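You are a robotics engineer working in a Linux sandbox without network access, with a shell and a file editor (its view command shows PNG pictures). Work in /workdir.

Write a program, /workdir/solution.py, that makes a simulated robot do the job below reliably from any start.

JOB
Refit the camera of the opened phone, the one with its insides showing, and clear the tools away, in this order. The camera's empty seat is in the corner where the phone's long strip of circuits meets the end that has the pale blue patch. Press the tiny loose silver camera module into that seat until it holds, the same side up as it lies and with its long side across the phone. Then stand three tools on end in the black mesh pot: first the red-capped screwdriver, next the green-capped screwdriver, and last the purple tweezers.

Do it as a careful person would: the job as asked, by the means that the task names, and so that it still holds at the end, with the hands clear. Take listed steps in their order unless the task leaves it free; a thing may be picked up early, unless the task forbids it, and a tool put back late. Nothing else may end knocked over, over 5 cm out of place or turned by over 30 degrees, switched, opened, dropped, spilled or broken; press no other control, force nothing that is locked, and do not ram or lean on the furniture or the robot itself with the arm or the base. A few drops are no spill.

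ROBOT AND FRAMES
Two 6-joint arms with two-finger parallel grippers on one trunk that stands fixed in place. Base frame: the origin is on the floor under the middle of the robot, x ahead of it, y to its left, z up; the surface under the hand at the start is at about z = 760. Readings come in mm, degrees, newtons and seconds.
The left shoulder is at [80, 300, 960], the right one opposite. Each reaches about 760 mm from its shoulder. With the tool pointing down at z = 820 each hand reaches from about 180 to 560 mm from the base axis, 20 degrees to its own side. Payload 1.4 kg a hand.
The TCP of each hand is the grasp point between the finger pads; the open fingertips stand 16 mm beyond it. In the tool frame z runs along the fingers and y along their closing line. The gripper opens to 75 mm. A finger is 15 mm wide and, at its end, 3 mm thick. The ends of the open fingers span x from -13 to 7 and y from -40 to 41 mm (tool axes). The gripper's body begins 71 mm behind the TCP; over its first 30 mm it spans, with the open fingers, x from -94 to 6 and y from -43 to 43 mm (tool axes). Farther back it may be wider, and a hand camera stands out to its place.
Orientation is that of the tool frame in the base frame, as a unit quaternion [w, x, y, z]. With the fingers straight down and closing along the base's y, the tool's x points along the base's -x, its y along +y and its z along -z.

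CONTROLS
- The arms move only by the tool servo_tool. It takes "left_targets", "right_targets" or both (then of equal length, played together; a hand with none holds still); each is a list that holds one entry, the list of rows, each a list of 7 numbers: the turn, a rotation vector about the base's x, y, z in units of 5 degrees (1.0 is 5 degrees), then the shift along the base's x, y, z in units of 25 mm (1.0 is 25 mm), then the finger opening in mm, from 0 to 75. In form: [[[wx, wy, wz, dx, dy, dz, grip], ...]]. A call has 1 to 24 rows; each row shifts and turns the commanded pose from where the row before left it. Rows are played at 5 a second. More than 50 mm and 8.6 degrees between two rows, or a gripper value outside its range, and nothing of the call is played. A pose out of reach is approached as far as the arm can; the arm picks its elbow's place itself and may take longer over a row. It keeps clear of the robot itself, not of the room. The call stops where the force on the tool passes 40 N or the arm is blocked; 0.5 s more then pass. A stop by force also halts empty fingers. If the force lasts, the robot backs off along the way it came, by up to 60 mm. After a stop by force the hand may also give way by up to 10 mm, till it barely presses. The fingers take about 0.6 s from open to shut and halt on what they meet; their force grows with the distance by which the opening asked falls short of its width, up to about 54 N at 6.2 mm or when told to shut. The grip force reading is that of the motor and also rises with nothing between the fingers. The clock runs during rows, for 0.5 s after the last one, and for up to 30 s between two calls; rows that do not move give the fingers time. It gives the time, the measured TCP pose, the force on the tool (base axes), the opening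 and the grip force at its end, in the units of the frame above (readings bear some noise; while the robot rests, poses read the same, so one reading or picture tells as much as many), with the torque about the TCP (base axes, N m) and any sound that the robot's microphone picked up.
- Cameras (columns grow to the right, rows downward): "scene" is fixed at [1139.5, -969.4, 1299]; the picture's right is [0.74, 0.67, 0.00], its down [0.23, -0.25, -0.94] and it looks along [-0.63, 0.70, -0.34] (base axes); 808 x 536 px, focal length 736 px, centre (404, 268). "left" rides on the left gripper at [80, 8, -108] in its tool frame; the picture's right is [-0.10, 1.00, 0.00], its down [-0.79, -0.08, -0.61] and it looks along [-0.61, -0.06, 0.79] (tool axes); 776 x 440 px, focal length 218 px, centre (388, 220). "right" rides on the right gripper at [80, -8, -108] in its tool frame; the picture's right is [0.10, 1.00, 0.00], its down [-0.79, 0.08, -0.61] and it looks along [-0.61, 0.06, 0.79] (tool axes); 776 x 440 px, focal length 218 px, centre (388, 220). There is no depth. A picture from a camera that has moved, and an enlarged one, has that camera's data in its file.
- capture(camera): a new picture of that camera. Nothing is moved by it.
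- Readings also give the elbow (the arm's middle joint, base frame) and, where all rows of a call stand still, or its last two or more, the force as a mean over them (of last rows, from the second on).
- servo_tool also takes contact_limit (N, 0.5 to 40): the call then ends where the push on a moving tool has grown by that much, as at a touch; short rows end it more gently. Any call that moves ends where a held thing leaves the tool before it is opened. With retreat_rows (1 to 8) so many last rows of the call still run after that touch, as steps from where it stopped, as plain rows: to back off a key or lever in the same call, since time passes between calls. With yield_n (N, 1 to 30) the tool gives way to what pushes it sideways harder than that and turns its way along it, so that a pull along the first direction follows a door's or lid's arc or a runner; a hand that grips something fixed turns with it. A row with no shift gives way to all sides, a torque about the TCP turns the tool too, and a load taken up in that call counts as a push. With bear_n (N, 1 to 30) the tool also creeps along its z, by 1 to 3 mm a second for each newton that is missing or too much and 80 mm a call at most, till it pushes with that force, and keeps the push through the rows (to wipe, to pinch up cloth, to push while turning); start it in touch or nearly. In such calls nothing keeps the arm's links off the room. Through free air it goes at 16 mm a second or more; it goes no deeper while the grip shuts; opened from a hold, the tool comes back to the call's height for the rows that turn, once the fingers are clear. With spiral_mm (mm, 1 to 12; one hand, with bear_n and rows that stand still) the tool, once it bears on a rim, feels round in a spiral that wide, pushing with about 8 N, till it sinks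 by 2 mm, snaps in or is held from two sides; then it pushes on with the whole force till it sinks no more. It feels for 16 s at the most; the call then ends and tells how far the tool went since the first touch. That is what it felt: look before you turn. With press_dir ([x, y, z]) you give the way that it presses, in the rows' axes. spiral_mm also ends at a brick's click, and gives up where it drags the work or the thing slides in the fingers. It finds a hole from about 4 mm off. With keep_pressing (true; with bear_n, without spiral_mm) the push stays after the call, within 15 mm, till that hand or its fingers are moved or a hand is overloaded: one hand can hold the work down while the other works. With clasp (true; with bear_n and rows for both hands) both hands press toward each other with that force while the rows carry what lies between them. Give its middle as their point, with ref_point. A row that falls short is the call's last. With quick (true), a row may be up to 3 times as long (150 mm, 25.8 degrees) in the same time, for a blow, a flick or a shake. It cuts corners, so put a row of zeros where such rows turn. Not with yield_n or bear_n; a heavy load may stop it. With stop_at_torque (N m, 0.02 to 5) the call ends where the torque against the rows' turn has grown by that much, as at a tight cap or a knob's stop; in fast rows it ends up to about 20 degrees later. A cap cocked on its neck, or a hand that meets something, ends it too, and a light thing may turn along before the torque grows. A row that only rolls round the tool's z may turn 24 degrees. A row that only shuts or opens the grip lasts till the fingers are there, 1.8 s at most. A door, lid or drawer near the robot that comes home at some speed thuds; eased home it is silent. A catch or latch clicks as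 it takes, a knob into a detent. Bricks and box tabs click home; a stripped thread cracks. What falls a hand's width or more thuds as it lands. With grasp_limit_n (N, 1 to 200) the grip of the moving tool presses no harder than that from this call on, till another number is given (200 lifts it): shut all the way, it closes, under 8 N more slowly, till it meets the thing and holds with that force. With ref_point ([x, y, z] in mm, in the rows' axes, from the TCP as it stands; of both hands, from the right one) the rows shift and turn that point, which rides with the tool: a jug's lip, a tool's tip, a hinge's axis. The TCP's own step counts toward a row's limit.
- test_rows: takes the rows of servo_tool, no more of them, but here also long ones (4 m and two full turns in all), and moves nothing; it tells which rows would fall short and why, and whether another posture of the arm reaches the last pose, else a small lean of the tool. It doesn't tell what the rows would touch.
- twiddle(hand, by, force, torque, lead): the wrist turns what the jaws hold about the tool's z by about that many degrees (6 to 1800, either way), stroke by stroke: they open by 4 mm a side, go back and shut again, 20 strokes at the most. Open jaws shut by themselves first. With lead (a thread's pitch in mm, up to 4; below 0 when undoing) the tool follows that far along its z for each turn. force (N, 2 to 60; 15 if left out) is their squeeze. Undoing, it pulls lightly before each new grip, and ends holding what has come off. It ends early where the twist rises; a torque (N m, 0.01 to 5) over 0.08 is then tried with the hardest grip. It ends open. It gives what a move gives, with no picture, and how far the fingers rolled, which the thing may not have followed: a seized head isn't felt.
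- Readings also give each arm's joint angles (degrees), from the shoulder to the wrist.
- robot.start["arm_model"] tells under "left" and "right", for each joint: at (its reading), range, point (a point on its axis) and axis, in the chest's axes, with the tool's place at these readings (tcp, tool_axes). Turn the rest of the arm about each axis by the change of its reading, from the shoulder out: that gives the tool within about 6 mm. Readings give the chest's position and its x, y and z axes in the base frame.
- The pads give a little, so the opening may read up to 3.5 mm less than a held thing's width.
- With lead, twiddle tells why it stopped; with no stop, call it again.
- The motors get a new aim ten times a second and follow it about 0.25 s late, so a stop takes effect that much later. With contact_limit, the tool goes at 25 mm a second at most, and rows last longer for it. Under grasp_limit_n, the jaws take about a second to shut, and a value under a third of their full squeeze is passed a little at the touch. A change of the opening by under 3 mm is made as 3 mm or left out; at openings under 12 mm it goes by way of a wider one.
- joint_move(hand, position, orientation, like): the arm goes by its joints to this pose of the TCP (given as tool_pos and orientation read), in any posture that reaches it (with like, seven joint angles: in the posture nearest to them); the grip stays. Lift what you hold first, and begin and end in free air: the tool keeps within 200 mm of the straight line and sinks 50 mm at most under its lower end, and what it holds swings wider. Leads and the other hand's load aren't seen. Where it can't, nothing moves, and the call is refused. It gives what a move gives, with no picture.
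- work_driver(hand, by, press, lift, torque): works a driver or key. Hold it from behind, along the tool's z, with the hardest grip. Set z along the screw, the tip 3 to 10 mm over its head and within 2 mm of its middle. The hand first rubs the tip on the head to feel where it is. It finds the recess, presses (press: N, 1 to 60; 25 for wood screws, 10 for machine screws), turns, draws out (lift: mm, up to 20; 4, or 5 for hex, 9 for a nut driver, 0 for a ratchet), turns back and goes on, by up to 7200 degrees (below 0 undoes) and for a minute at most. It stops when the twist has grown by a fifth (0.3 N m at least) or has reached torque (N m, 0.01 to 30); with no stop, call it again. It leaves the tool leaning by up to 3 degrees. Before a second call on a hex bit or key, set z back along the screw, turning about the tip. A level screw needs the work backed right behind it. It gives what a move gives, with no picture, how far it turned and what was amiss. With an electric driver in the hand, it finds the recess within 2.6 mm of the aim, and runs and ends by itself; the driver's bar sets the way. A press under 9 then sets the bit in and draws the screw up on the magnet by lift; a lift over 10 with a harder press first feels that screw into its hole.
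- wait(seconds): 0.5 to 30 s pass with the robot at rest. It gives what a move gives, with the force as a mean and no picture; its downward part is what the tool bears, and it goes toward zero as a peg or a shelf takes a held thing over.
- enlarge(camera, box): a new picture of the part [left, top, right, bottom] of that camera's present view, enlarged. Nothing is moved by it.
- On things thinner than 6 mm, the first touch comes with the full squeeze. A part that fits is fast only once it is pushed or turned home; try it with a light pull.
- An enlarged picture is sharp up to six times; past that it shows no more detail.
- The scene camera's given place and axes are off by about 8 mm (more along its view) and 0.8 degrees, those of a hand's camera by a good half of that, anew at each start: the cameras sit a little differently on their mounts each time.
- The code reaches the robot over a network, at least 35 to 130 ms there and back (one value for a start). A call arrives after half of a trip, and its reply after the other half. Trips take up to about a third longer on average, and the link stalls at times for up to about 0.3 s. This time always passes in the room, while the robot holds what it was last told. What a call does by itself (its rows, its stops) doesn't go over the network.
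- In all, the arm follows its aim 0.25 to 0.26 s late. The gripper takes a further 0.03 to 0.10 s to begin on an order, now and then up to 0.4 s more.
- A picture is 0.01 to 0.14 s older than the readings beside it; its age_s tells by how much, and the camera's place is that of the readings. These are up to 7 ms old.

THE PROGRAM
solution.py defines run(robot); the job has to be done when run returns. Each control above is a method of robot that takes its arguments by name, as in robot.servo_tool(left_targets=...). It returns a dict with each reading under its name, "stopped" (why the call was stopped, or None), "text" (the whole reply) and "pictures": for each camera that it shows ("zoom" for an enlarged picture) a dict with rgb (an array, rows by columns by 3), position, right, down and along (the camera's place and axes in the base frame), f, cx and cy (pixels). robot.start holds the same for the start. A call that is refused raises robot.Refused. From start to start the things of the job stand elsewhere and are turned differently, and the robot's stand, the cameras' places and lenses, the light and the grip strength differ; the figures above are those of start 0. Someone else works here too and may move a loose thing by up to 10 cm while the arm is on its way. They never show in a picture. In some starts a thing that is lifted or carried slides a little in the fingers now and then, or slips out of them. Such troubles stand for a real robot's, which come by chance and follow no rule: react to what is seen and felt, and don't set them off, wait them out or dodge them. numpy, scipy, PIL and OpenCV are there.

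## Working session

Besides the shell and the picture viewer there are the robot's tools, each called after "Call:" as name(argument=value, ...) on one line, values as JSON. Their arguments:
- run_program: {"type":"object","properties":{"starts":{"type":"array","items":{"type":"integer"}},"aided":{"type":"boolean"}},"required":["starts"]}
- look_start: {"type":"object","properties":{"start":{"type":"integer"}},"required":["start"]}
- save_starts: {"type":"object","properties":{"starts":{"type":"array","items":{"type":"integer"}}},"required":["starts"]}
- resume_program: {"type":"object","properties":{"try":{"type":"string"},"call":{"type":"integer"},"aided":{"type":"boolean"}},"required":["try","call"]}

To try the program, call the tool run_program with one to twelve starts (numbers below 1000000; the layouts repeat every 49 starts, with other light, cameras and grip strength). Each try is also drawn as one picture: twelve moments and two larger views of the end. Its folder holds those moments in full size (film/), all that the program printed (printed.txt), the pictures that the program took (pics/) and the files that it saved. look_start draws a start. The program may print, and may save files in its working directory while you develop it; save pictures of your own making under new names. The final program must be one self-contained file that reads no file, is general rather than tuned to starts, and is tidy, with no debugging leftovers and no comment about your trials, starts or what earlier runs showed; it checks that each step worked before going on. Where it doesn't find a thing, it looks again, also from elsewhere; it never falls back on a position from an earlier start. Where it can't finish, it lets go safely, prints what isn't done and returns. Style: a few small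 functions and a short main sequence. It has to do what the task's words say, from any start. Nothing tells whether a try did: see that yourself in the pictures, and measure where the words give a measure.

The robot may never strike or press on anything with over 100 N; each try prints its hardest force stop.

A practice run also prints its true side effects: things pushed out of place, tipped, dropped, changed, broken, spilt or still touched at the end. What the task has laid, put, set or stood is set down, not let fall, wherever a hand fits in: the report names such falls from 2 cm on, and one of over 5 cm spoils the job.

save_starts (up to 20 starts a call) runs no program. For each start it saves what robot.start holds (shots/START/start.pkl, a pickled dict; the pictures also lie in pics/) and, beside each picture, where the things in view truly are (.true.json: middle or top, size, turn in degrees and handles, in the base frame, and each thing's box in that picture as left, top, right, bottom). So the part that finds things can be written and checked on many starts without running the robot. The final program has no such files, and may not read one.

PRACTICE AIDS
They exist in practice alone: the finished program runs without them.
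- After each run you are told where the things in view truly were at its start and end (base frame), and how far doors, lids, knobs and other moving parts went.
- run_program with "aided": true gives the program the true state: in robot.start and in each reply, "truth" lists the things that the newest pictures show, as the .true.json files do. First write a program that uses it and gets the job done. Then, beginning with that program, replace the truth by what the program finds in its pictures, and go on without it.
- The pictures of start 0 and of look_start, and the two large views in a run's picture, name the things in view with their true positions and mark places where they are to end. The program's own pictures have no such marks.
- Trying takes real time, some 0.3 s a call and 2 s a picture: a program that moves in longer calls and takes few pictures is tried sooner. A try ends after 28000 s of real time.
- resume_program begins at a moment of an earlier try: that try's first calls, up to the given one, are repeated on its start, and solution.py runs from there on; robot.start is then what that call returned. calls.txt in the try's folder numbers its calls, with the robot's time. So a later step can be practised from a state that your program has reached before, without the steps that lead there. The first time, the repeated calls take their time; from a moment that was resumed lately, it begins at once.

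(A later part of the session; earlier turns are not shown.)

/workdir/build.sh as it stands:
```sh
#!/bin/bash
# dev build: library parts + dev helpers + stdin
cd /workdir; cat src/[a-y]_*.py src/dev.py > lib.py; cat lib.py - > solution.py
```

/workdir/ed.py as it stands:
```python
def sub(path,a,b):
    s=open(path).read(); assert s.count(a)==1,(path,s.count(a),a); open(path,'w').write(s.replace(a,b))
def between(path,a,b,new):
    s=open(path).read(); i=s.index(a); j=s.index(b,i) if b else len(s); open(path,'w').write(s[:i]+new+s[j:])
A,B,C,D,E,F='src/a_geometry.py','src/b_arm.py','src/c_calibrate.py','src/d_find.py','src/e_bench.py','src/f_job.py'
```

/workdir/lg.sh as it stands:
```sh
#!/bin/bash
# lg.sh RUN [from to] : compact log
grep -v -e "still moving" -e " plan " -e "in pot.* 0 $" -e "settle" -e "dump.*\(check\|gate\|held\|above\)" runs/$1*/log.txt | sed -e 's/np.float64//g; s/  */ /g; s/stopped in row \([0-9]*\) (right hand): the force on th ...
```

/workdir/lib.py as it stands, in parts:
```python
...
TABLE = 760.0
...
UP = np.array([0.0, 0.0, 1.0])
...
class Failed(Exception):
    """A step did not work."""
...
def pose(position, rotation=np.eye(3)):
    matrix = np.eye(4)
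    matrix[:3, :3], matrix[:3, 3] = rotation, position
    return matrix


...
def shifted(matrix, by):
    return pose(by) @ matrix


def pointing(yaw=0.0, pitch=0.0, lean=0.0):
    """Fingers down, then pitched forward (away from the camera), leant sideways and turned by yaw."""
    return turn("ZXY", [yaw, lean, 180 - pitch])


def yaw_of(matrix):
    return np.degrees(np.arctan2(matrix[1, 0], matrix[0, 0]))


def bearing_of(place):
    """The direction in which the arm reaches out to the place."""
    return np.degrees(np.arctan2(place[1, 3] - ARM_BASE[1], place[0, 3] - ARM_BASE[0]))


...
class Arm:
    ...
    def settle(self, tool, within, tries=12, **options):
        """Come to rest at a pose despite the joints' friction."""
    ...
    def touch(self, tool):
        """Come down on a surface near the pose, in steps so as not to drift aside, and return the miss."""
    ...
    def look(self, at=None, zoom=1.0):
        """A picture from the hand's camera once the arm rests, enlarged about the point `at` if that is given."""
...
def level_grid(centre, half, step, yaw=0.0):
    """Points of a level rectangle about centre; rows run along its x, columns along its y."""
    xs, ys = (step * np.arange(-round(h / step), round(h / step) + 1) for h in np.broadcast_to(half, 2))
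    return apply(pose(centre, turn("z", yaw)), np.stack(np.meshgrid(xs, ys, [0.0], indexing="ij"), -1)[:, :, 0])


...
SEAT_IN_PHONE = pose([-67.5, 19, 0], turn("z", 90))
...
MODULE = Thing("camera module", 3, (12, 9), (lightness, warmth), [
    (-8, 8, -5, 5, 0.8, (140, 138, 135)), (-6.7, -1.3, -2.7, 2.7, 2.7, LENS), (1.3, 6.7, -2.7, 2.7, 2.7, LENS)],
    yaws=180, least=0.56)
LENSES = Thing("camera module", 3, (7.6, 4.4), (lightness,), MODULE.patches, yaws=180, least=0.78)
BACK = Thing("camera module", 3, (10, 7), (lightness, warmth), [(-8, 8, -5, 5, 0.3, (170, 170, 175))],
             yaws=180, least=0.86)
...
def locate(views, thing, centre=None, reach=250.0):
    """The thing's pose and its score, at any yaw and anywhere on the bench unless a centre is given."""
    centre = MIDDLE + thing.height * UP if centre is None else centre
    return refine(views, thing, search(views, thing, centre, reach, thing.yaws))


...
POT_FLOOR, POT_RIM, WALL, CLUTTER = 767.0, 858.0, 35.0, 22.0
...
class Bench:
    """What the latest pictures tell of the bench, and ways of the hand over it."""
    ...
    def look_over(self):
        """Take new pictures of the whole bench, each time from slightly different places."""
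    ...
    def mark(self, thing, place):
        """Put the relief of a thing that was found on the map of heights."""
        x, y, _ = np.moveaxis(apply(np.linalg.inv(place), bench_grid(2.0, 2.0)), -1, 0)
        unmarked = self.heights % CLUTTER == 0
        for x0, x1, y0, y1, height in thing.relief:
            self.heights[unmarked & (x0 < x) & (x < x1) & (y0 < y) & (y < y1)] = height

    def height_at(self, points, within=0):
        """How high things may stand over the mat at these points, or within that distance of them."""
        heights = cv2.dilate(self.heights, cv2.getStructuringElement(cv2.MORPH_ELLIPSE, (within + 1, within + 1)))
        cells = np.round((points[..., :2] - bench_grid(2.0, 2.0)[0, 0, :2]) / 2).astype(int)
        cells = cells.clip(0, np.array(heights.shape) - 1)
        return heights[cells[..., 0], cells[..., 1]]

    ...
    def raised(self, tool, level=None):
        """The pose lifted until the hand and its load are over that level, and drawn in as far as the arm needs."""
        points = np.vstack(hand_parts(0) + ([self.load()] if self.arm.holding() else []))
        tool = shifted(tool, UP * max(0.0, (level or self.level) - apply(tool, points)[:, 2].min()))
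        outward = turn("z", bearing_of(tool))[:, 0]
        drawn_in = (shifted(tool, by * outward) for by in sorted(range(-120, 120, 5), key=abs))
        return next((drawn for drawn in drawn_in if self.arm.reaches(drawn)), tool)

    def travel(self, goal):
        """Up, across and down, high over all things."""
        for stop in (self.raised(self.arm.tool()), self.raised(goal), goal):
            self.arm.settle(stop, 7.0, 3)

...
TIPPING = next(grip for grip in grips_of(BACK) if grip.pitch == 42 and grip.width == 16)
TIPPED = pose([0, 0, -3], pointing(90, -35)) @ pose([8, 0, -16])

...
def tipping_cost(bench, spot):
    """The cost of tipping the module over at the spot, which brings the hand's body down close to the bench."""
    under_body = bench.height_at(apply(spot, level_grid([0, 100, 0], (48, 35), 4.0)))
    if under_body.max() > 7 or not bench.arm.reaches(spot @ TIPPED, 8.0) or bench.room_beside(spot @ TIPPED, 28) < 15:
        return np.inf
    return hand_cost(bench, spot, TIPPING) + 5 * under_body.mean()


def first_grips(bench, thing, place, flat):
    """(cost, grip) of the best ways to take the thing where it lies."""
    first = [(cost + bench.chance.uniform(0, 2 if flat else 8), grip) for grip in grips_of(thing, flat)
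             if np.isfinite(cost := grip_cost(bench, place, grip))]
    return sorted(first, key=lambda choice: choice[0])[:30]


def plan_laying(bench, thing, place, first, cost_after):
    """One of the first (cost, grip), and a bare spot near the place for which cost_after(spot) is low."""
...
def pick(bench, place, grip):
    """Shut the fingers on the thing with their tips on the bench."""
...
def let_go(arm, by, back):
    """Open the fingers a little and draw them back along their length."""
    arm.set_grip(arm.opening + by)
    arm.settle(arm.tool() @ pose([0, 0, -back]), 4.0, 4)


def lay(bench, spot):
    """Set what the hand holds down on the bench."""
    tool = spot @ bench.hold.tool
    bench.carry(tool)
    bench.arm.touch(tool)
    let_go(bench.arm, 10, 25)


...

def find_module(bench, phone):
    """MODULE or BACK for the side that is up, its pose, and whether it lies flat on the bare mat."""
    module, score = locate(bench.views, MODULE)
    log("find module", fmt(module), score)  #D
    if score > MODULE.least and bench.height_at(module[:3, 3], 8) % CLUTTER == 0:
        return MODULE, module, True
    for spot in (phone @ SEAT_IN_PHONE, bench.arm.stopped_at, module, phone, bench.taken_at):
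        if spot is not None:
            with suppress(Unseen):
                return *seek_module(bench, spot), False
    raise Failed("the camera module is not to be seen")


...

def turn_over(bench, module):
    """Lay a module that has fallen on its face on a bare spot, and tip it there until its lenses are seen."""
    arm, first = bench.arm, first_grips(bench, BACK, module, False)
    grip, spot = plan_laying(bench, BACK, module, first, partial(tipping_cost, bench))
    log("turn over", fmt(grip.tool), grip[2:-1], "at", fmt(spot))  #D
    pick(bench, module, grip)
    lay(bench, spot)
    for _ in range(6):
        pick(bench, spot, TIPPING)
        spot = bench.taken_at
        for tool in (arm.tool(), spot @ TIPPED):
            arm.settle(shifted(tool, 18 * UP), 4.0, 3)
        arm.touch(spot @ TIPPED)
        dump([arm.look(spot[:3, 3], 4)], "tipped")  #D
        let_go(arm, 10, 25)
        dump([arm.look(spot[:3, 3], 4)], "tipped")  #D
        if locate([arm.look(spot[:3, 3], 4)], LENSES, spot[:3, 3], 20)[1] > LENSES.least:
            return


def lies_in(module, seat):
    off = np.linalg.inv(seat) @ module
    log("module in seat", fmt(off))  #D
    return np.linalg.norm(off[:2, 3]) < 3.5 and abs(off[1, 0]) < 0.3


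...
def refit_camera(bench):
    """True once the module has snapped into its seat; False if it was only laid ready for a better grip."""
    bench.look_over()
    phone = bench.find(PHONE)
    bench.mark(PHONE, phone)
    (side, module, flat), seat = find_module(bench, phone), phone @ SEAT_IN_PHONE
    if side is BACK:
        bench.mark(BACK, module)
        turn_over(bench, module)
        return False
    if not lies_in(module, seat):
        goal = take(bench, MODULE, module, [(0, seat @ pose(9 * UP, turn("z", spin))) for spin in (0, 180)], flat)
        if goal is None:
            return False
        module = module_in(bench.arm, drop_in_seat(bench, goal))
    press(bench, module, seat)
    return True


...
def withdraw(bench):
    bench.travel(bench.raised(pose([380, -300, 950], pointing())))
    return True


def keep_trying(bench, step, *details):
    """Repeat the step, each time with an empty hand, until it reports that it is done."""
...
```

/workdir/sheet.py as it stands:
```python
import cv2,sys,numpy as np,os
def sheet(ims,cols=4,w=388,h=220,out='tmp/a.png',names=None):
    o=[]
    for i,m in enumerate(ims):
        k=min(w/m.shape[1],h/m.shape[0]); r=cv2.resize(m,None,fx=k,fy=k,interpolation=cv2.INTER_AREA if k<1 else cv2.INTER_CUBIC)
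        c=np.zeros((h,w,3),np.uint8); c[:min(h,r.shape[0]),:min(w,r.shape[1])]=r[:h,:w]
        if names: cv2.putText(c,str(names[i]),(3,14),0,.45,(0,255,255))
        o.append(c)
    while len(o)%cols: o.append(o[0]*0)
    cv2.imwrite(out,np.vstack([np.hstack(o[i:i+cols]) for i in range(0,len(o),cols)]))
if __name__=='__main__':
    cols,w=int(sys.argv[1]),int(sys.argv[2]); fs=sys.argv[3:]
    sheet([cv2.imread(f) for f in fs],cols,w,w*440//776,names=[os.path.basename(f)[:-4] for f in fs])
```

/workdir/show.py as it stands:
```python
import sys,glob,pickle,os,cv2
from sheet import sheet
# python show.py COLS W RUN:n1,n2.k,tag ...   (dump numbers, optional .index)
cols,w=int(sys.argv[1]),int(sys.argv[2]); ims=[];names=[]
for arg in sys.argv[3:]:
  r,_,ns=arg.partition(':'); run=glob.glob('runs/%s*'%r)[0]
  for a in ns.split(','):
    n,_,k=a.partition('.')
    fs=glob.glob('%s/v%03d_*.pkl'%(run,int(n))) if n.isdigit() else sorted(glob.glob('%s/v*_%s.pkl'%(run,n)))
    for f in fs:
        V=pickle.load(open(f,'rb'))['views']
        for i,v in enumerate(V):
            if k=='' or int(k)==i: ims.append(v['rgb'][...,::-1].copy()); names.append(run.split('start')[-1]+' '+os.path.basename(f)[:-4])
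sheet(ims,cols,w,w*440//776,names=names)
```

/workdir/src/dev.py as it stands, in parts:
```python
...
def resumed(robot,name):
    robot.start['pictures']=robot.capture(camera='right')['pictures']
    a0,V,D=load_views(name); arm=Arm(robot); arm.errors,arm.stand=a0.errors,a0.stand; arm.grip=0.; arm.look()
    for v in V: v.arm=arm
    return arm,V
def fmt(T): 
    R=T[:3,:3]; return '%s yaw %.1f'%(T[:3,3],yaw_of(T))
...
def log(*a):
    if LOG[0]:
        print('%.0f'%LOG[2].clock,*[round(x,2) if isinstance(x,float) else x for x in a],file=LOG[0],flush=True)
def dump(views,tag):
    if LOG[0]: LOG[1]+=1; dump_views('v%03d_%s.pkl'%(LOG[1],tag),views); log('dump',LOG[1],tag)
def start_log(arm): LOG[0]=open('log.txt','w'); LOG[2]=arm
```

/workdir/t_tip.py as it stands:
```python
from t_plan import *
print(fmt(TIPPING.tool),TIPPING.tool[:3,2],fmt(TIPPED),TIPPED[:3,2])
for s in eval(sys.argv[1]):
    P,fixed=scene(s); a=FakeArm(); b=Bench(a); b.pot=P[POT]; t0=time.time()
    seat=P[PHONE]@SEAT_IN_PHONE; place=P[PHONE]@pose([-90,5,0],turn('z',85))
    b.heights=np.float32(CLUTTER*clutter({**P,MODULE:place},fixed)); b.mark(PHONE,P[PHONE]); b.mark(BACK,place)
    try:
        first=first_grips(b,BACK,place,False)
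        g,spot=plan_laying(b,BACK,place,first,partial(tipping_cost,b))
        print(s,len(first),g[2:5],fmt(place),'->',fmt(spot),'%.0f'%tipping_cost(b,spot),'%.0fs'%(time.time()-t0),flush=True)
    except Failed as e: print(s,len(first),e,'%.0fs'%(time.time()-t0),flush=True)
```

View /workdir/tmp/a.png

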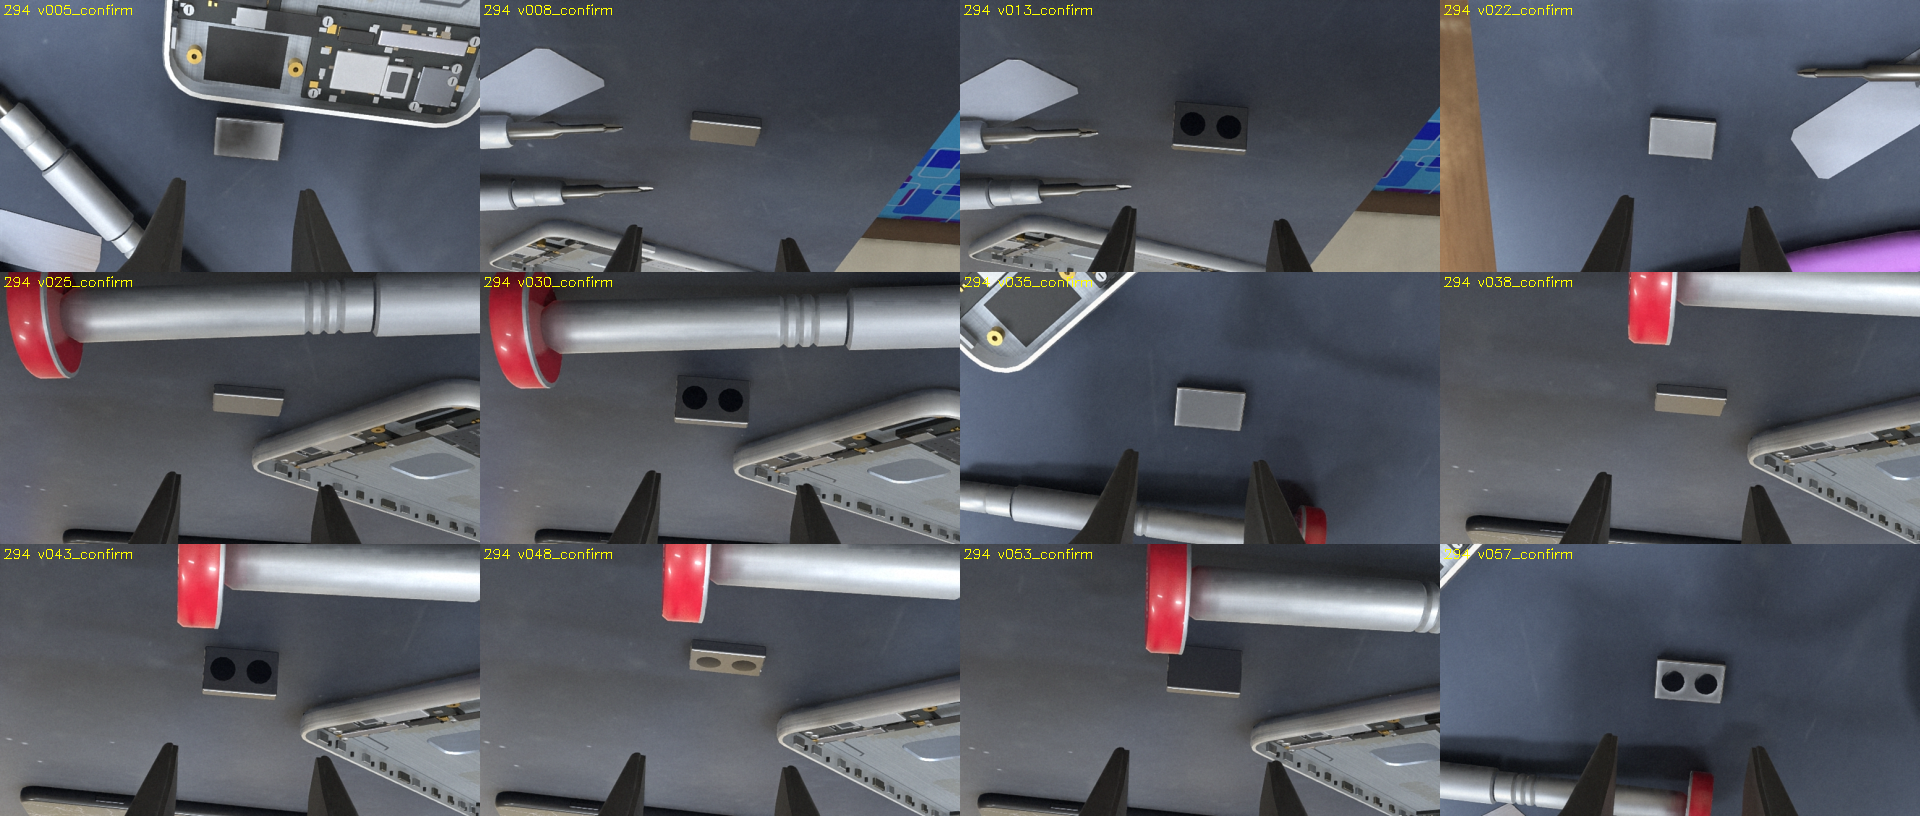

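```bash
cd /workdir && python - <<'EOF'
from ed import *
sub(E,'TIPPED = pose([0, 0, -3], pointing(90, -35)) @ pose([8, 0, -16])','TIPPED = pose([0, -1, 5], pointing(90, -35)) @ pose([-6, 0, -16])')
sub(E,'level_grid([0, 100, 0], (48, 35), 4.0)','level_grid([0, 72, 0], (48, 72), 4.0)')
between(F,'def find_module','def lies_in','''def seek(bench, view, face, centre):
    """The pose and score of what looks most like this face of the module, on whatever it may lie."""
    found, score = locate([view], face, centre, 70)
    ground = (bench.height_at(level_grid(found[:3, 3], (7, 4), 1.0, yaw_of(found))) % CLUTTER).mean()
    log("seek module", face is BACK, fmt(found), score, ground)  #D
    return locate([view], face, np.r_[found[:2, 3], TABLE + ground + face.height], 6)[0], score


def find_module(bench, phone):
    """The side of the module that is up (MODULE or BACK), its pose, and whether it lies flat on the bare mat."""
    module, score = locate(bench.views, MODULE)
    log("find module", fmt(module), score)  #D
    if score > MODULE.least and bench.height_at(module[:3, 3], 8) % CLUTTER == 0:
        return MODULE, module, True
    spots, backs = (phone @ SEAT_IN_PHONE, bench.arm.stopped_at, module, phone, bench.taken_at), []
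    for centre in [pose([*spot[:2, 3], TABLE + 5]) for spot in spots if spot is not None]:
        bench.travel(bench.raised(centre @ pose([0, 0, 0], pointing(bearing_of(centre) + bench.chance.uniform(-60, 60)))))
        view = bench.arm.look(centre[:3, 3], 3)
        dump([view], "seek")  #D
        module, score = seek(bench, view, LENSES, centre[:3, 3])
        if score > LENSES.least:
            return MODULE, module, False
        backs.append(seek(bench, view, BACK, centre[:3, 3]))
    module, score = max(backs, key=lambda back: back[1])
    if score < BACK.least:
        raise Failed("the camera module is not to be seen")
    return BACK, module, False


def turn_over(bench, module):
    """Lay a module that has fallen on its face on a bare spot; tip it onto its edge there, and on till it lies flat."""
    bench.mark(BACK, module)
    arm, first = bench.arm, first_grips(bench, BACK, module, False)
    grip, spot = plan_laying(bench, BACK, module, first, partial(tipping_cost, bench))
    log("turn over", fmt(grip.tool), grip[2:-1], "at", fmt(spot))  #D
    pick(bench, module, grip)
    lay(bench, spot)
    for _ in range(4):
        pick(bench, spot, TIPPING)
        spot = bench.taken_at
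        for tool in (arm.tool(), spot @ TIPPED):
            arm.settle(shifted(tool, 18 * UP), 4.0, 3)
        arm.touch(spot @ TIPPED)
        let_go(arm, 10, 25)
        view = arm.look(spot[:3, 3], 4)
        dump([view], "tipped")  #D
        log("tipped", [locate([view], face, spot[:3, 3], 12)[1] for face in (LENSES, BACK)])  #D
        if any(locate([view], face, spot[:3, 3], 12)[1] > 0.66 for face in (LENSES, BACK)):
            return


''')
sub(F,'''    spots, backs = (phone @ SEAT_IN_PHONE, bench.arm.stopped_at, module, phone, bench.taken_at), []
    for centre in [pose([*spot[:2, 3], TABLE + 5]) for spot in spots if spot is not None]:
        bench.travel(bench.raised(centre @ pose([0, 0, 0], pointing(bearing_of(centre) + bench.chance.uniform(-60, 60)))))
        view = bench.arm.look(centre[:3, 3], 3)
        dump([view], "seek")  #D
        module, score = seek(bench, view, LENSES, centre[:3, 3])
''','''    spots, backs = (phone @ SEAT_IN_PHONE, bench.arm.stopped_at, module, phone, bench.taken_at), []
    for spot in (spot for spot in spots if spot is not None):
        centre = np.r_[spot[:2, 3], TABLE + 5]
        bench.travel(bench.raised(pose(centre, pointing(bearing_of(spot) + bench.chance.uniform(-60, 60)))))
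        view = bench.arm.look(centre, 3)
        dump([view], "seek")  #D
        module, score = seek(bench, view, LENSES, centre)
''')
sub(F,'seek(bench, view, BACK, centre[:3, 3])','seek(bench, view, BACK, centre)')
sub(F,'''        bench.mark(BACK, module)
        turn_over(bench, module)
''','''        turn_over(bench, module)
''')
sub(F,'''False if it was only laid ready for a better grip."""
    bench.look_over()''','''False if it was only turned over or laid ready."""
    bench.look_over()''')
EOF
cat > tmp/res.txt <<'EOF'
def run(robot):
    arm,V=resumed(robot,'/workdir/runs/RUN/v002_over.pkl'); bench=Bench(arm); start_log(arm)
    arm.stopped_at=pose(STOP)
    print(keep_trying(bench,refit_camera))
    withdraw(bench)
EOF
sed 's/RUN/032_start294/; s/STOP/[474.24,-217.29,792.52]/' tmp/res.txt | ./build.sh; python t_tip.py "range(1,49,2)"; grep TROUBLE runs/026_start238/log.txt | head -3; grep -n -B1 -A3 wait runs/026_start238/calls.txt | sed -n 70,130p | awk '{printf "%s ",$0} END{print ""}'
```

```text
[-0.   -6.25 13.91] yaw -90.0 [ 0.    0.67 -0.74] [ 0.   13.09 14.66] yaw -90.0 [-0.   -0.57 -0.82]
1 30 (0, -10, 16) [ 369.82 -197.1   763.  ] yaw 130.0 -> [ 490. -210.  763.] yaw 10.0 18 2s
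3 30 (0, 0, 16) [ 391.19 -167.59  763.  ] yaw 106.0 -> [ 520. -210.  763.] yaw 6.0 19 2s
5 30 (0, 0, 16) [ 318.3  -239.61  763.  ] yaw 172.0 -> [ 415. -210.  763.] yaw -8.0 10 2s
7 30 (0, -10, 16) [306.73 -89.88 763.  ] yaw 41.0 -> [ 475. -195.  763.] yaw 1.0 12 2s
9 30 (0, -10, 16) [ 326.05 -222.87  763.  ] yaw 139.0 -> [ 475. -210.  763.] yaw -1.0 13 2s
11 30 (0, 0, 16) [ 297. -150.  763.] yaw 85.0 -> [ 370. -255.  763.] yaw 5.0 19 3s
13 30 (0, 10, 16) [ 398.9  -154.57  763.  ] yaw -96.0 -> [ 430. -210.  763.] yaw 4.0 12 3s
15 30 (-6, 10, 16) [ 463.07 -190.43  763.  ] yaw -94.0 -> [ 490. -210.  763.] yaw 6.0 12 2s
17 30 (0, -10, 16) [ 407.99 -102.06  763.  ] yaw 2.0 -> [ 475. -285.  763.] yaw 2.0 17 3s
19 30 (0, 36, 16) [ 467.11 -147.02  763.  ] yaw -104.0 -> [ 475. -210.  763.] yaw -4.0 14 2s
21 30 (-6, 20, 16) [361.7  -56.39 763.  ] yaw -8.0 -> [ 430. -210.  763.] yaw -8.0 11 1s
23 30 (-6, 20, 16) [407.99 -52.06 763.  ] yaw 2.0 -> [ 355. -240.  763.] yaw 2.0 14 3s
25 30 (0, 0, 16) [ 404.29 -249.13  763.  ] yaw 179.0 -> [ 475. -195.  763.] yaw -1.0 12 2s
27 30 (0, 0, 16) [ 413.47 -192.03  763.  ] yaw -114.0 -> [ 430. -210.  763.] yaw 6.0 14 2s
29 30 (0, 0, 16) [ 442.44 -210.33  763.  ] yaw -125.0 -> [ 460. -210.  763.] yaw -5.0 13 2s
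31 30 (0, -10, 16) [ 245.39 -145.91  763.  ] yaw 68.0 -> [295. -90. 763.] yaw -112.0 16 1s
33 30 (0, 0, 16) [ 324.57 -211.73  763.  ] yaw 81.0 -> [ 460. -150.  763.] yaw -159.0 17 2s
35 30 (-6, 30, 16) [512.28 -93.92 763.  ] yaw -75.0 -> [ 520. -210.  763.] yaw 5.0 14 2s
37 30 (-6, 20, 16) [425.55 -68.24 763.  ] yaw -15.0 -> [ 460. -210.  763.] yaw 5.0 18 1s
39 30 (0, 36, 16) [ 462.07 -137.43  763.  ] yaw -94.0 -> [ 445. -210.  763.] yaw 6.0 17 2s
41 30 (0, -20, 16) [391.   -54.11 763.  ] yaw 11.0 -> [ 520. -210.  763.] yaw 11.0 10 2s
43 30 (0, 0, 16) [ 331.98 -234.11  763.  ] yaw 166.0 -> [ 445. -210.  763.] yaw 6.0 12 2s
45 30 (6, 0, 16) [342.28 -87.07 763.  ] yaw 78.0 -> [ 415. -210.  763.] yaw -2.0 18 3s
47 30 (-6, 36, 16) [ 470.61 -198.7   763.  ] yaw -98.0 -> [ 475. -210.  763.] yaw 2.0 13 2s
117 TROUBLE stopped in row 11 (right hand): the held thing left the tool; the commanded pose is now the measured one [] [ 502.64 -114.74  818.54] yaw 145.7 0.0
166 TROUBLE the camera module is not to be seen [] [ 491.85 -166.79  895.68] yaw -158.4 0.0
217 TROUBLE the camera module is not to be seen [] [ 489.65 -164.65  897.11] yaw 162.0 0.0
80-80 123.3 s servo_tool 81:81 124.3 s wait 82-82 124.3 s capture 83-83 124.4 s capture 84-84 126.6 s servo_tool 85:85 127.6 s wait 86-86 127.7 s capture 87-87 130.4 s servo_tool 88:88 131.5 s wait 89-89 131.5 s capture 90-90 133.3 s servo_tool 91:91 134.3 s wait 92-92 134.4 s capture 93-93 136.9 s servo_tool 94:94 138.0 s wait 95-95 138.0 s capture 96-96 145.7 s servo_tool 97:97 146.8 s wait 98-98 146.8 s enlarge 99-99 150.8 s servo_tool 100:100 151.9 s wait 101-101 151.9 s enlarge 102-102 154.5 s servo_tool 103:103 155.5 s wait 104:104 156.6 s wait 105-105 156.6 s enlarge 106-106 160.2 s servo_tool 107:107 161.2 s wait 108-108 161.2 s enlarge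 109-109 164.8 s servo_tool 110:110 165.8 s wait 111-111 165.9 s enlarge 112-112 169.6 s servo_tool 113:113 170.6 s wait 114-114 170.7 s capture 115-115 170.7 s capture 116-116 173.7 s servo_tool 117:117 174.8 s wait 118-118 174.8 s capture 119-119 178.2 s servo_tool 120:120 179.2 s wait 121-121 179.2 s capture 122-122 181.2 s servo_tool 123:123 182.2 s wait 124-124 182.3 s capture 125-125 184.8 s servo_tool 126:126 185.9 s wait 127-127 185.9 s capture 128-128 193.5 s servo_tool 129-129 194.2 s servo_tool 130:130 195.3 s wait 131:131 196.3 s wait 132-132 196.4 s enlarge 133-133 200.4 s servo_tool 134:134 201.4 s wait 135:135 202.4 s wait 136-136 202.5 s enlarge 137-137 205.8 s servo_tool 138:138 206.9 s wait 139-139 206.9 s enlarge 140-140 210.7 s servo_tool 
```

Call:
resume_program(try="032_start294", call=86)

```text
start 294: the program ran to its end; ended at 1018 s after 634 calls; force stops 0; side effects: rear camera tipped; picture: runs/035_start294/film.png
truly, at the start (base frame, mm): opened phone middle [419.0, -161.0, 763.0], turned 144.0 degrees; red-capped screwdriver middle [478.0, -267.0, 766.0], turned 87.0 degrees; pen pot middle [624.0, -197.0, 809.0], turned 109.0 degrees; green-capped screwdriver middle [482.0, -310.0, 766.0], turned 87.0 degrees; purple tweezers middle [478.0, -373.0, 764.0], turned -171.0 degrees; steel pry card middle [463.0, -310.0, 760.0], turned -138.0 degrees; purple tweezers leg middle [481.0, -375.0, 764.0], turned to -0.0 degrees (shut 0.0, open 1.0); heating plate switch middle [463.0, -418.0, 780.0], turned to -11.0 degrees (shut -11.0, open 11.0); green swivel cap middle [543.0, -302.0, 770.0], turned to -2.9 degrees (shut 0.0, open 360.0); red swivel cap middle [539.0, -259.0, 770.0], turned to -2.9 degrees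 (shut 0.0, open 360.0); steel tweezers leg middle [548.0, -329.0, 763.0], turned to -0.0 degrees (shut 0.0, open 1.0); steel tweezers middle [543.0, -325.0, 763.0], turned -154.0 degrees; camera module middle [540.0, -170.0, 761.0], turned -82.0 degrees; tape roll middle [616.0, -370.0, 770.0], turned -160.0 degrees; heating plate dial middle [464.0, -541.0, 788.0], turned to 0.0 degrees (shut 0.0, open 240.0); bubble wrap middle [632.0, -366.0, 761.0], its own corners [[583.0, -314.0, 761.0], [577.0, -410.0, 761.0], [680.0, -418.0, 761.0], [687.0, -322.0, 761.0]], 100% lying open
truly, at the end (base frame, mm): opened phone middle [413.0, -162.0, 763.0], turned 141.0 degrees; red-capped screwdriver middle [478.0, -267.0, 766.0], turned 87.0 degrees; pen pot middle [624.0, -197.0, 809.0], turned 109.0 degrees; green-capped screwdriver middle [482.0, -310.0, 766.0], turned 87.0 degrees; purple tweezers middle [478.0, -373.0, 764.0], turned -171.0 degrees; steel pry card middle [463.0, -310.0, 760.0], turned -138.0 degrees; opened phone side key middle [420.0, -216.0, 764.0], slid to -0.0 (shut 0.0, open 1.0); camera module middle [449.0, -219.0, 764.0], turned -39.0 degrees; heating plate switch middle [463.0, -418.0, 780.0], turned to -11.0 degrees (shut -11.0, open 11.0); purple tweezers leg middle [481.0, -375.0, 764.0], turned to -0.0 degrees (shut 0.0, open 1.0); green swivel cap middle [543.0, -302.0, 770.0], turned to -2.9 degrees (shut 0.0, open 360.0); red swivel cap middle [539.0, -259.0, 770.0], turned to -3.0 degrees (shut 0.0, open 360.0); steel tweezers leg middle [548.0, -329.0, 763.0], turned to -0.0 degrees (shut 0.0, open 1.0); steel tweezers middle [543.0, -325.0, 763.0], turned -154.0 degrees; white phone middle [506.0, 79.0, 765.0], turned -85.0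 degrees; yellowed phone case middle [506.0, 79.0, 765.0], turned -85.0 degrees
truly, parts that move: purple tweezers leg turns from 0 (shut) to 1 (open) degrees: -0 at the start, -0 to -0 on the way, -0 at the end; heating plate switch turns from -11 (shut) to 11 (open) degrees: -11 at the start, -11 to -11 on the way, -11 at the end; green swivel cap turns from 0 (shut) to 360 (open) degrees: -2.9 at the start, -2.9 to -2.9 on the way, -2.9 at the end; red swivel cap turns from 0 (shut) to 360 (open) degrees: -2.9 at the start, -3 to -2.9 on the way, -3 at the end; steel tweezers leg turns from 0 (shut) to 1 (open) degrees: -0 at the start, -0 to -0 on the way, -0 at the end; heating plate dial turns from 0 (shut) to 240 (open) degrees: 0 at the start, 0 to 0 on the way, 0 at the end; opened phone side key slides from 0 (shut) to 1 (open) mm: -0 at the start, -0 to -0 on the way, -0 at the end; cracked black phone side key slides from 0 (shut) to 1 (open) mm: -0 at the start, -0 to -0 on the way, -0 at the end
Trying again: stopped in row 1 (right hand): the held thing left the tool
Trying again: the fingers missed the camera module
Trying again: the fingers missed the camera module
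Trying again: the fingers missed the camera module
Trying again: the fingers missed the camera module
Trying again: the fingers missed the camera module
Trying again: the fingers missed the camera module
Trying again: the camera module is not to be seen
Trying again: the camera module is not to be seen
Trying again: the camera module is not to be seen
Trying again: the camera module is not to be seen
Trying again: the camera module is not to be seen
Trying again: the camera module is not to be seen
False
```

```bash
cd /workdir && ./lg.sh 035 0 800| grep -v -e " step " -e "scene" -e bared -e "foot seen" -e "find pot" -e " bear " -e "dump.*over" | head -120; python - <<'EOF'
import glob
print(','.join(f.split('/v')[-1][:3] for f in sorted(glob.glob('/workdir/runs/035*/v*'))  if 'confirm' in f or 'tipped' in f))
EOF
python show.py 4 480 035:tipped,confirm
```

```text
159 find phone [ 420.39 -158.83 763. ] yaw 144.3 0.73
159 find module [ 550.87 -324.39 763. ] yaw 25.4 0.47
168 dump 3 seek
168 seek module False [ 543.11 -263.51 765. ] yaw -17.8 0.49 0.0
168 seek module True [ 480.67 -224.2 765. ] yaw 56.1 0.94 0.14074074
172 dump 4 seek
172 seek module False [ 477.46 -173.56 765. ] yaw 55.1 0.6 3.6333334
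172 seek module True [ 480.88 -223.57 765. ] yaw 55.9 0.94 0.17037037
177 dump 5 seek
177 seek module False [ 594.62 -324.66 765. ] yaw 14.6 0.61 0.0
177 seek module True [ 492.25 -282.56 765. ] yaw 131.6 0.78 0.0
183 dump 6 seek
183 seek module False [ 478.2 -172.72 765. ] yaw 53.7 0.6 3.6555555
183 seek module True [ 360.42 -139.23 765. ] yaw 132.3 0.67 4.5
183 turn over [ 0. 0. 13.] yaw 90.0 (0, 0, 16, 24) at [ 520. -195. 763.] yaw 15.9
194 confirm camera module [1.07 0.43 0. ] yaw -0.1 0.78
194 dump 8 confirm
201 touch [-2.15 0.37 -0.05]
203 shut [ 1.69 1.24 -0.02] 16.0
203 carry 0.0 [ 520. -195. 776.] yaw 105.9 lifts [ 0. -0. -0. -0. -0. -0. -0. -0. -0. -0. -0. -0. -0.]
216 touch [1.13 0.16 0.43]
239 confirm camera module [-1.62 -4.23 0. ] yaw 0.4 0.85
239 dump 11 confirm
248 touch [-0.07 0.75 -0.73]
251 shut [ 1.48 1.57 -0.36] 16.0
266 touch [ 1.13 0.01 -0.97]
271 dump 13 tipped
271 tipped [(0.5584613528062758), (0.3865772205187708)]
286 confirm camera module [-6.02 -5.41 0. ] yaw -1.4 0.18
286 dump 15 confirm
293 touch [ 1.92 0.58 -0.91]
296 shut [ 1.42 1.44 -0.31] 16.0
311 touch [ 1.61 -0.07 -0.85]
316 dump 17 tipped
316 tipped [(0.7246343466003662), (0.7692113692010272)]
343 find phone [ 416.82 -158.8 763. ] yaw 143.0 0.73
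343 find module [ 519.27 -195.3 763. ] yaw 15.9 0.81
343 module in seat [-51.5 36.28 0. ] yaw 142.9
343 grip [ 0. 0. 13.] yaw 90.0 (0, 0, 16, 28) goal [ 459.3 -214.6 772. ] yaw 53.0 True
360 confirm camera module [ 1.5 -0.23 0. ] yaw 1.4 0.97
360 dump 21 confirm
365 touch [-1.81 0.45 0.41]
368 shut [ 4.44 0.77 -0.44] 16.0
368 carry 0.0 [ 468.88 -221.82 791.41] yaw 143.0 lifts [ 0. -0. -0. -0. -0. -0. -0. -0. -0. -0. -0. -0. -0.]
378 confirm seat [ 1.08 -0.99 0. ] yaw 0.2 0.9
378 dump 23 confirm
378 confirm camera module [ 0.56 -0.25 -0. ] yaw -0.4 0.98
378 dump 24 confirm
385 TROUBLE stopped in row 1 (right hand): the held thing left the tool [] [ 462.56 -214.07 788.02] yaw 143.7 0.0
406 find phone [ 416.19 -158.66 763. ] yaw 143.3 0.71
406 find module [ 545.87 -327.13 763. ] yaw 26.7 0.46
414 dump 27 seek
414 seek module False [ 463.64 -210.89 765. ] yaw 48.0 0.9 1.8925925
414 module in seat [-5.46 1.78 1.89] yaw 174.8
414 grip [-0. -6. 13.] yaw 90.0 (-6, 0, 16, 24) goal [ 520. -195. 763.] yaw 8.1 False
424 confirm camera module [0.66 0.08 0. ] yaw -0.1 0.93
424 dump 29 confirm
432 touch [1.39 1.27 4.88]
435 shut [ 0.73 0.24 -0.52] 0.0
439 TROUBLE the fingers missed the camera module [] [ 470.43 -212.17 806.84] yaw 138.0 12.0
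460 find phone [ 415.97 -159.44 763. ] yaw 142.7 0.74
460 find module [ 510.65 -340.65 763. ] yaw 15.8 0.48
468 dump 32 seek
468 seek module False [ 461.91 -212.62 765. ] yaw 48.1 0.92 1.7222222
468 module in seat [-4.54 1.35 1.72] yaw 175.4
468 grip [-0. 1.71 14.4 ] yaw 90.0 (0, 20, 16, 24) goal [ 520. -210. 763.] yaw 8.1 False
480 confirm camera module [0.1 0.83 0. ] yaw -0.2 0.92
480 dump 34 confirm
489 touch [-0.5 0.39 2.15]
492 shut [4.73 2.28 0.1 ] 0.0
496 TROUBLE the fingers missed the camera module [] [ 455.45 -204.22 802.8 ] yaw 138.6 12.0
519 find phone [ 415.44 -160.56 763. ] yaw 142.1 0.7
519 find module [ 548.19 -325.3 763. ] yaw 24.2 0.49
525 dump 37 seek
525 seek module False [ 461.72 -214.22 765. ] yaw 47.3 0.94 1.9111111
525 module in seat [-5.15 1.99 1.91] yaw 175.3
525 grip [-0. -6. 13.] yaw 90.0 (-6, 0, 16, 24) goal [ 520. -195. 763.] yaw 7.4 False
538 confirm camera module [0.71 0.63 0. ] yaw 0.3 0.92
538 dump 39 confirm
546 touch [0.38 0.26 4.78]
548 shut [ 3.12 1.73 -0.34] 0.0
553 TROUBLE the fingers missed the camera module [] [ 470.4 -215.91 808.74] yaw 137.9 12.0
573 find phone [ 414.92 -162.11 763. ] yaw 140.6 0.71
573 find module [ 509.85 -341. 763. ] yaw 17.6 0.46
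581 dump 42 seek
581 seek module False [ 459.45 -217.61 765. ] yaw 46.8 0.94 1.9
581 module in seat [-4.44 2.14 1.9 ] yaw 176.2
581 grip [-0. -5.19 14.1 ] yaw 90.0 (-6, 10, 16, 24) goal [ 520. -195. 763.] yaw 6.8 False
593 confirm camera module [0.34 1.06 0. ] yaw -0.1 0.91
593 dump 44 confirm
601 touch [-0.56 -0.15 3.86]
604 shut [4.62 1.69 0.3 ] 0.8
608 TROUBLE the fingers missed the camera module [] [ 463.3 -217.63 807.06] yaw 136.8 12.8
630 find phone [ 416.72 -160.69 763. ] yaw 142.2 0.7
630 find module [ 543.26 -327.85 763. ] yaw 24.8 0.47
637 dump 47 seek
637 seek module False [ 462.69 -213.75 765. ] yaw 48.9 0.93 1.8740741
637 module in seat [-5.27 1.38 1.87] yaw 176.7
637 grip [-0. -6. 13.] yaw 90.0 (-6, 0, 16, 24) goal [ 520. -195. 763.] yaw 8.9 False
647 confirm camera module [ 0.16 -0.75 0. ] yaw -0.3 0.93
647 dump 49 confirm
655 touch [-0.45 -0.03 4.76]
658 shut [3.59 1.94 0.15] 0.0
662 TROUBLE the fingers missed the camera module [] [ 472.29 -216.2 807.79] yaw 138.9 12.0
684 find phone [ 415.69 -161.04 763. ] yaw 141.3 0.71
684 find module [ 538.15 -330.93 763. ] yaw 21.5 0.44
693 dump 52 seek
693 seek module False [ 461.84 -216.41 765. ] yaw 47.7 0.95 2.1407406
693 module in seat [-4.53 3.14 2.14] yaw 176.4
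693 grip [ 0.81 0. 14.1 ] yaw 180.0 (0, -10, 10, 18) goal [ 520. -210. 763.] yaw 87.8 False
704 confirm camera module [-0.71 0.44 0. ] yaw 0.3 0.95
704 dump 54 confirm
713 touch [ 0.87 -0.55 0.56]
716 shut [-0.97 -3.14 3.31] 0.0
720 TROUBLE the fingers missed the camera module [] [ 463.2 -217.17 803.05] yaw -132.5 12.0
741 find phone [ 413.31 -159.21 763. ] yaw 141.1 0.72
741 find module [ 550.55 -323.64 763. ] yaw 25.8 0.5
750 dump 57 seek
750 seek module False [ 471.05 -176.72 765. ] yaw 50.9 0.62 3.9444444
750 seek module True [ 491.52 -280.4 765. ] yaw 131.7 0.7 0.0
008,011,013,015,017,021,023,024,029,034,039,044,049,054
```

View /workdir/tmp/a.png

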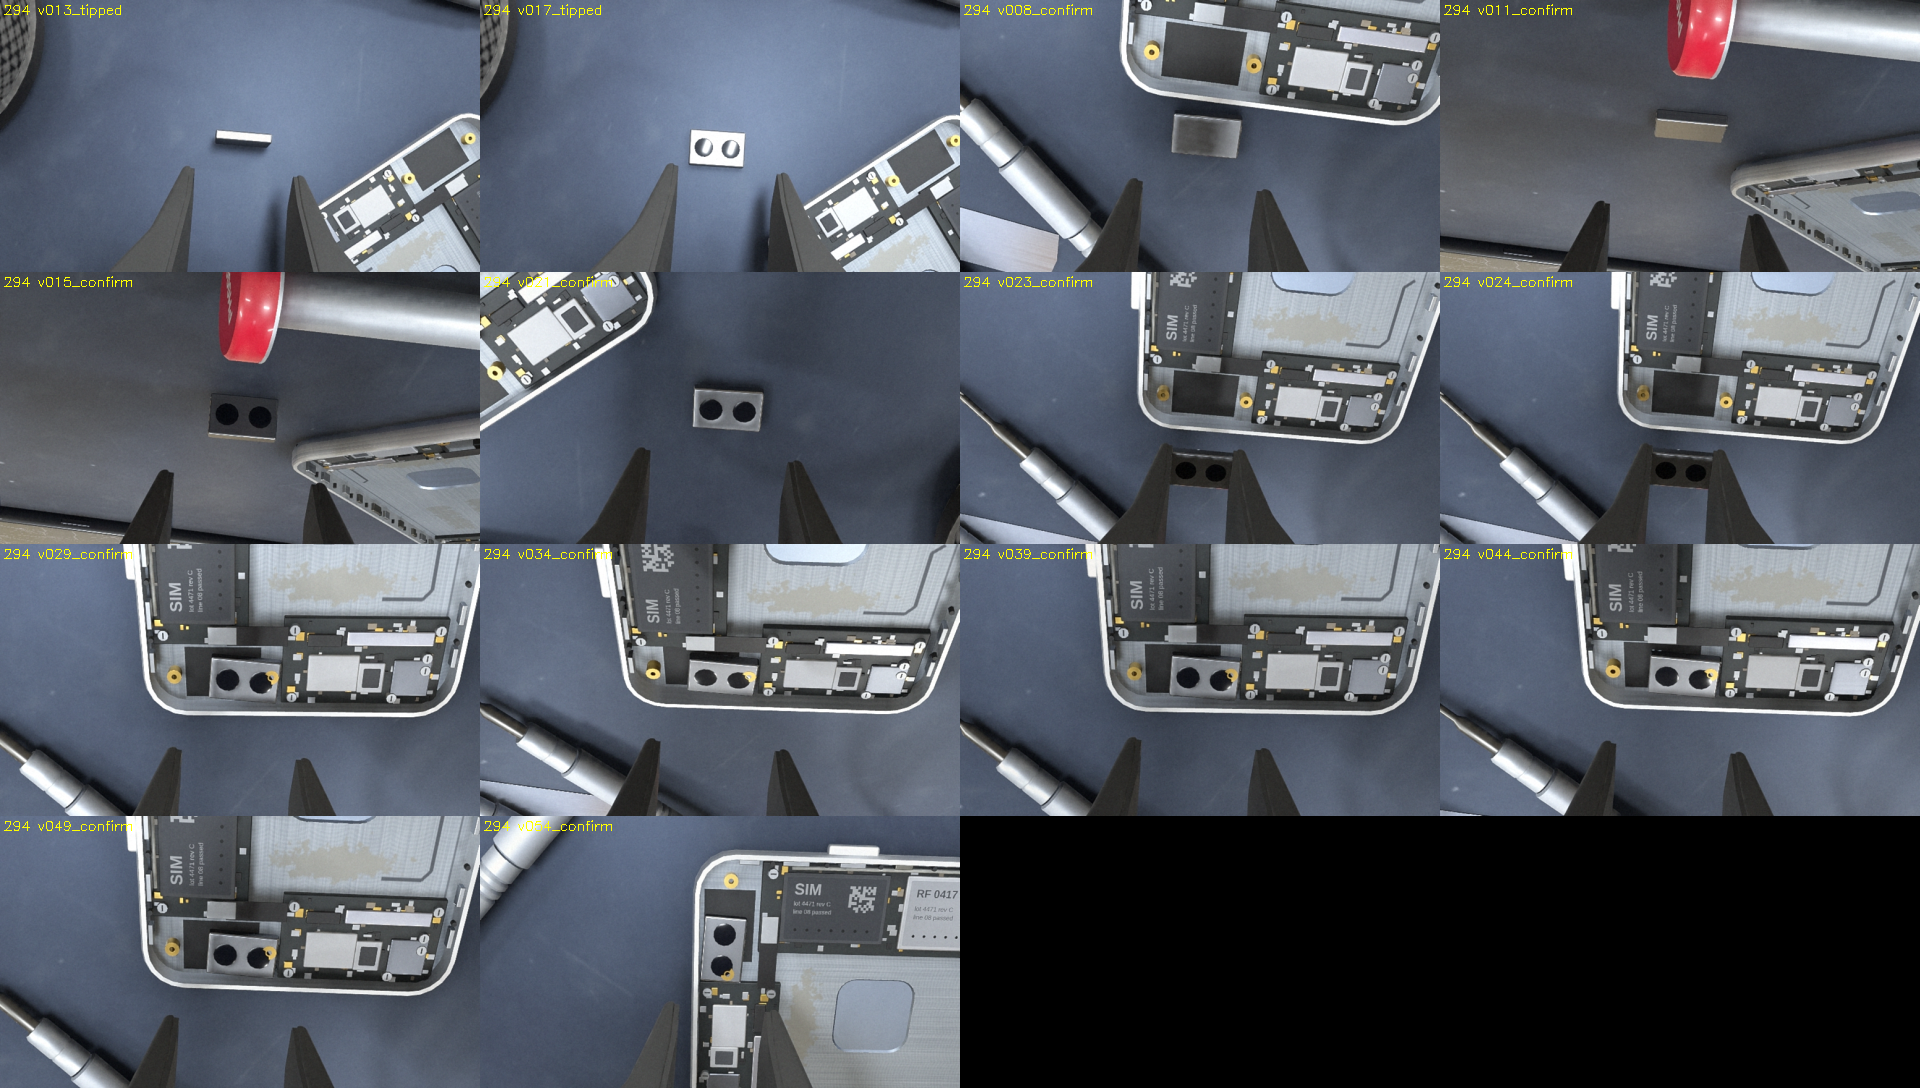

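```bash
cd /workdir && python - <<'EOF'
from ed import *
sub(F,'''def lies_in(module, seat):
''','''def lies_in(module, seat):
    """Whether the module lies in the seat's narrow bay, where it can be slid home but not taken."""
''')
sub(F,'''np.linalg.norm(off[:2, 3]) < 3.5 and abs(off[1, 0]) < 0.3''','''abs(off[0, 3]) < 7 and abs(off[1, 3]) < 3.5 and abs(off[1, 0]) < 0.3''')
EOF
sed 's/RUN/032_start294/; s/STOP/[462.56,-214.07,788.02]/' tmp/res.txt | ./build.sh; awk '$2>380 && $2<392' runs/035_start294/calls.txt
```

```text
269 380.4 s servo_tool
270 381.2 s servo_tool
271 382.2 s servo_tool
272 383.2 s servo_tool
273 384.8 s wait
274 386.7 s servo_tool
275 389.7 s servo_tool
276 390.8 s wait
277 390.9 s capture
278 391.0 s capture
```

Call:
resume_program(try="035_start294", call=274)

```text
start 294: the program crashed; ended at 388 s after 4 calls; force stops 0; side effects: rear camera is still touched; picture: runs/036_start294/film.png
truly, at the start (base frame, mm): opened phone middle [419.0, -161.0, 763.0], turned 144.0 degrees; red-capped screwdriver middle [478.0, -267.0, 766.0], turned 87.0 degrees; pen pot middle [624.0, -197.0, 809.0], turned 109.0 degrees; green-capped screwdriver middle [482.0, -310.0, 766.0], turned 87.0 degrees; purple tweezers middle [478.0, -373.0, 764.0], turned -171.0 degrees; steel pry card middle [463.0, -310.0, 760.0], turned -138.0 degrees; purple tweezers leg middle [481.0, -375.0, 764.0], turned to -0.0 degrees (shut 0.0, open 1.0); heating plate switch middle [463.0, -418.0, 780.0], turned to -11.0 degrees (shut -11.0, open 11.0); green swivel cap middle [543.0, -302.0, 770.0], turned to -2.9 degrees (shut 0.0, open 360.0); red swivel cap middle [539.0, -259.0, 770.0], turned to -2.9 degrees (shut 0.0, open 360.0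); steel tweezers leg middle [548.0, -329.0, 763.0], turned to -0.0 degrees (shut 0.0, open 1.0); steel tweezers middle [543.0, -325.0, 763.0], turned -154.0 degrees; camera module middle [540.0, -170.0, 761.0], turned -82.0 degrees; tape roll middle [616.0, -370.0, 770.0], turned -160.0 degrees; heating plate dial middle [464.0, -541.0, 788.0], turned to 0.0 degrees (shut 0.0, open 240.0); bubble wrap middle [632.0, -366.0, 761.0], its own corners [[583.0, -314.0, 761.0], [577.0, -410.0, 761.0], [680.0, -418.0, 761.0], [687.0, -322.0, 761.0]], 100% lying open
truly, at the end (base frame, mm): opened phone middle [416.0, -161.0, 763.0], turned 143.0 degrees; red-capped screwdriver middle [478.0, -267.0, 766.0], turned 87.0 degrees; pen pot middle [624.0, -197.0, 809.0], turned 109.0 degrees; green-capped screwdriver middle [482.0, -310.0, 766.0], turned 87.0 degrees; purple tweezers middle [478.0, -373.0, 764.0], turned -171.0 degrees; camera module middle [461.0, -216.0, 862.0], turned 143.0 degrees; red swivel cap middle [539.0, -259.0, 770.0], turned to -3.0 degrees (shut 0.0, open 360.0); steel pry card middle [463.0, -310.0, 760.0], turned -138.0 degrees; green swivel cap middle [543.0, -302.0, 770.0], turned to -2.9 degrees (shut 0.0, open 360.0); steel tweezers middle [543.0, -325.0, 763.0], turned -154.0 degrees; steel tweezers leg middle [548.0, -329.0, 763.0], turned to -0.0 degrees (shut 0.0, open 1.0); purple tweezers leg middle [481.0, -375.0, 764.0], turned to -0.0 degrees (shut 0.0, open 1.0); heating plate switch middle [463.0, -418.0, 780.0], turned to -11.0 degrees (shut -11.0, open 11.0); cracked black phone side key middle [542.0, -39.0, 764.0], slid to -0.0 (shut 0.0, open 1.0); tape roll middle [616.0, -370.0, 770.0], turned -160.0 degrees; cracked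 black phone middle [505.0, -4.0, 764.0], turned -88.0 degrees
truly, parts that move: purple tweezers leg turns from 0 (shut) to 1 (open) degrees: -0 at the start, -0 to -0 on the way, -0 at the end; heating plate switch turns from -11 (shut) to 11 (open) degrees: -11 at the start, -11 to -11 on the way, -11 at the end; green swivel cap turns from 0 (shut) to 360 (open) degrees: -2.9 at the start, -2.9 to -2.9 on the way, -2.9 at the end; red swivel cap turns from 0 (shut) to 360 (open) degrees: -2.9 at the start, -3 to -2.9 on the way, -3 at the end; steel tweezers leg turns from 0 (shut) to 1 (open) degrees: -0 at the start, -0 to -0 on the way, -0 at the end; heating plate dial turns from 0 (shut) to 240 (open) degrees: 0 at the start, 0 to 0 on the way, 0 at the end; opened phone side key slides from 0 (shut) to 1 (open) mm: -0 at the start, -0 to -0 on the way, -0 at the end; cracked black phone side key slides from 0 (shut) to 1 (open) mm: -0 at the start, -0 to -0 on the way, -0 at the end
Traceback (most recent call last):
  File "solution.py", line 1184, in run
    print(keep_trying(bench,refit_camera))
          ~~~~~~~~~~~^^^^^^^^^^^^^^^^^^^^
  File "solution.py", line 1134, in keep_trying
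    put_down(bench)
    ~~~~~~~~^^^^^^^
  File "solution.py", line 924, in put_down
    if bench.pot_moved():
       ~~~~~~~~~~~~~~~^^
  File "solution.py", line 653, in pot_moved
    bared = (self.pot_foot - self.foot_of_pot(SceneView(self.arm), 0.0) > 0.1).sum()
                             ~~~~~~~~~~~~~~~~^^^^^^^^^^^^^^^^^^^^^^^^^^
  File "solution.py", line 649, in foot_of_pot
    return cv2.GaussianBlur(warmth(scene.sample(level_grid(self.pot[:3, 3], 66, 2.0), margin), 2), (9, 9), 2)
                                                           ~~~~~~~~^^^^^^^
TypeError: 'NoneType' object is not subscriptable
```

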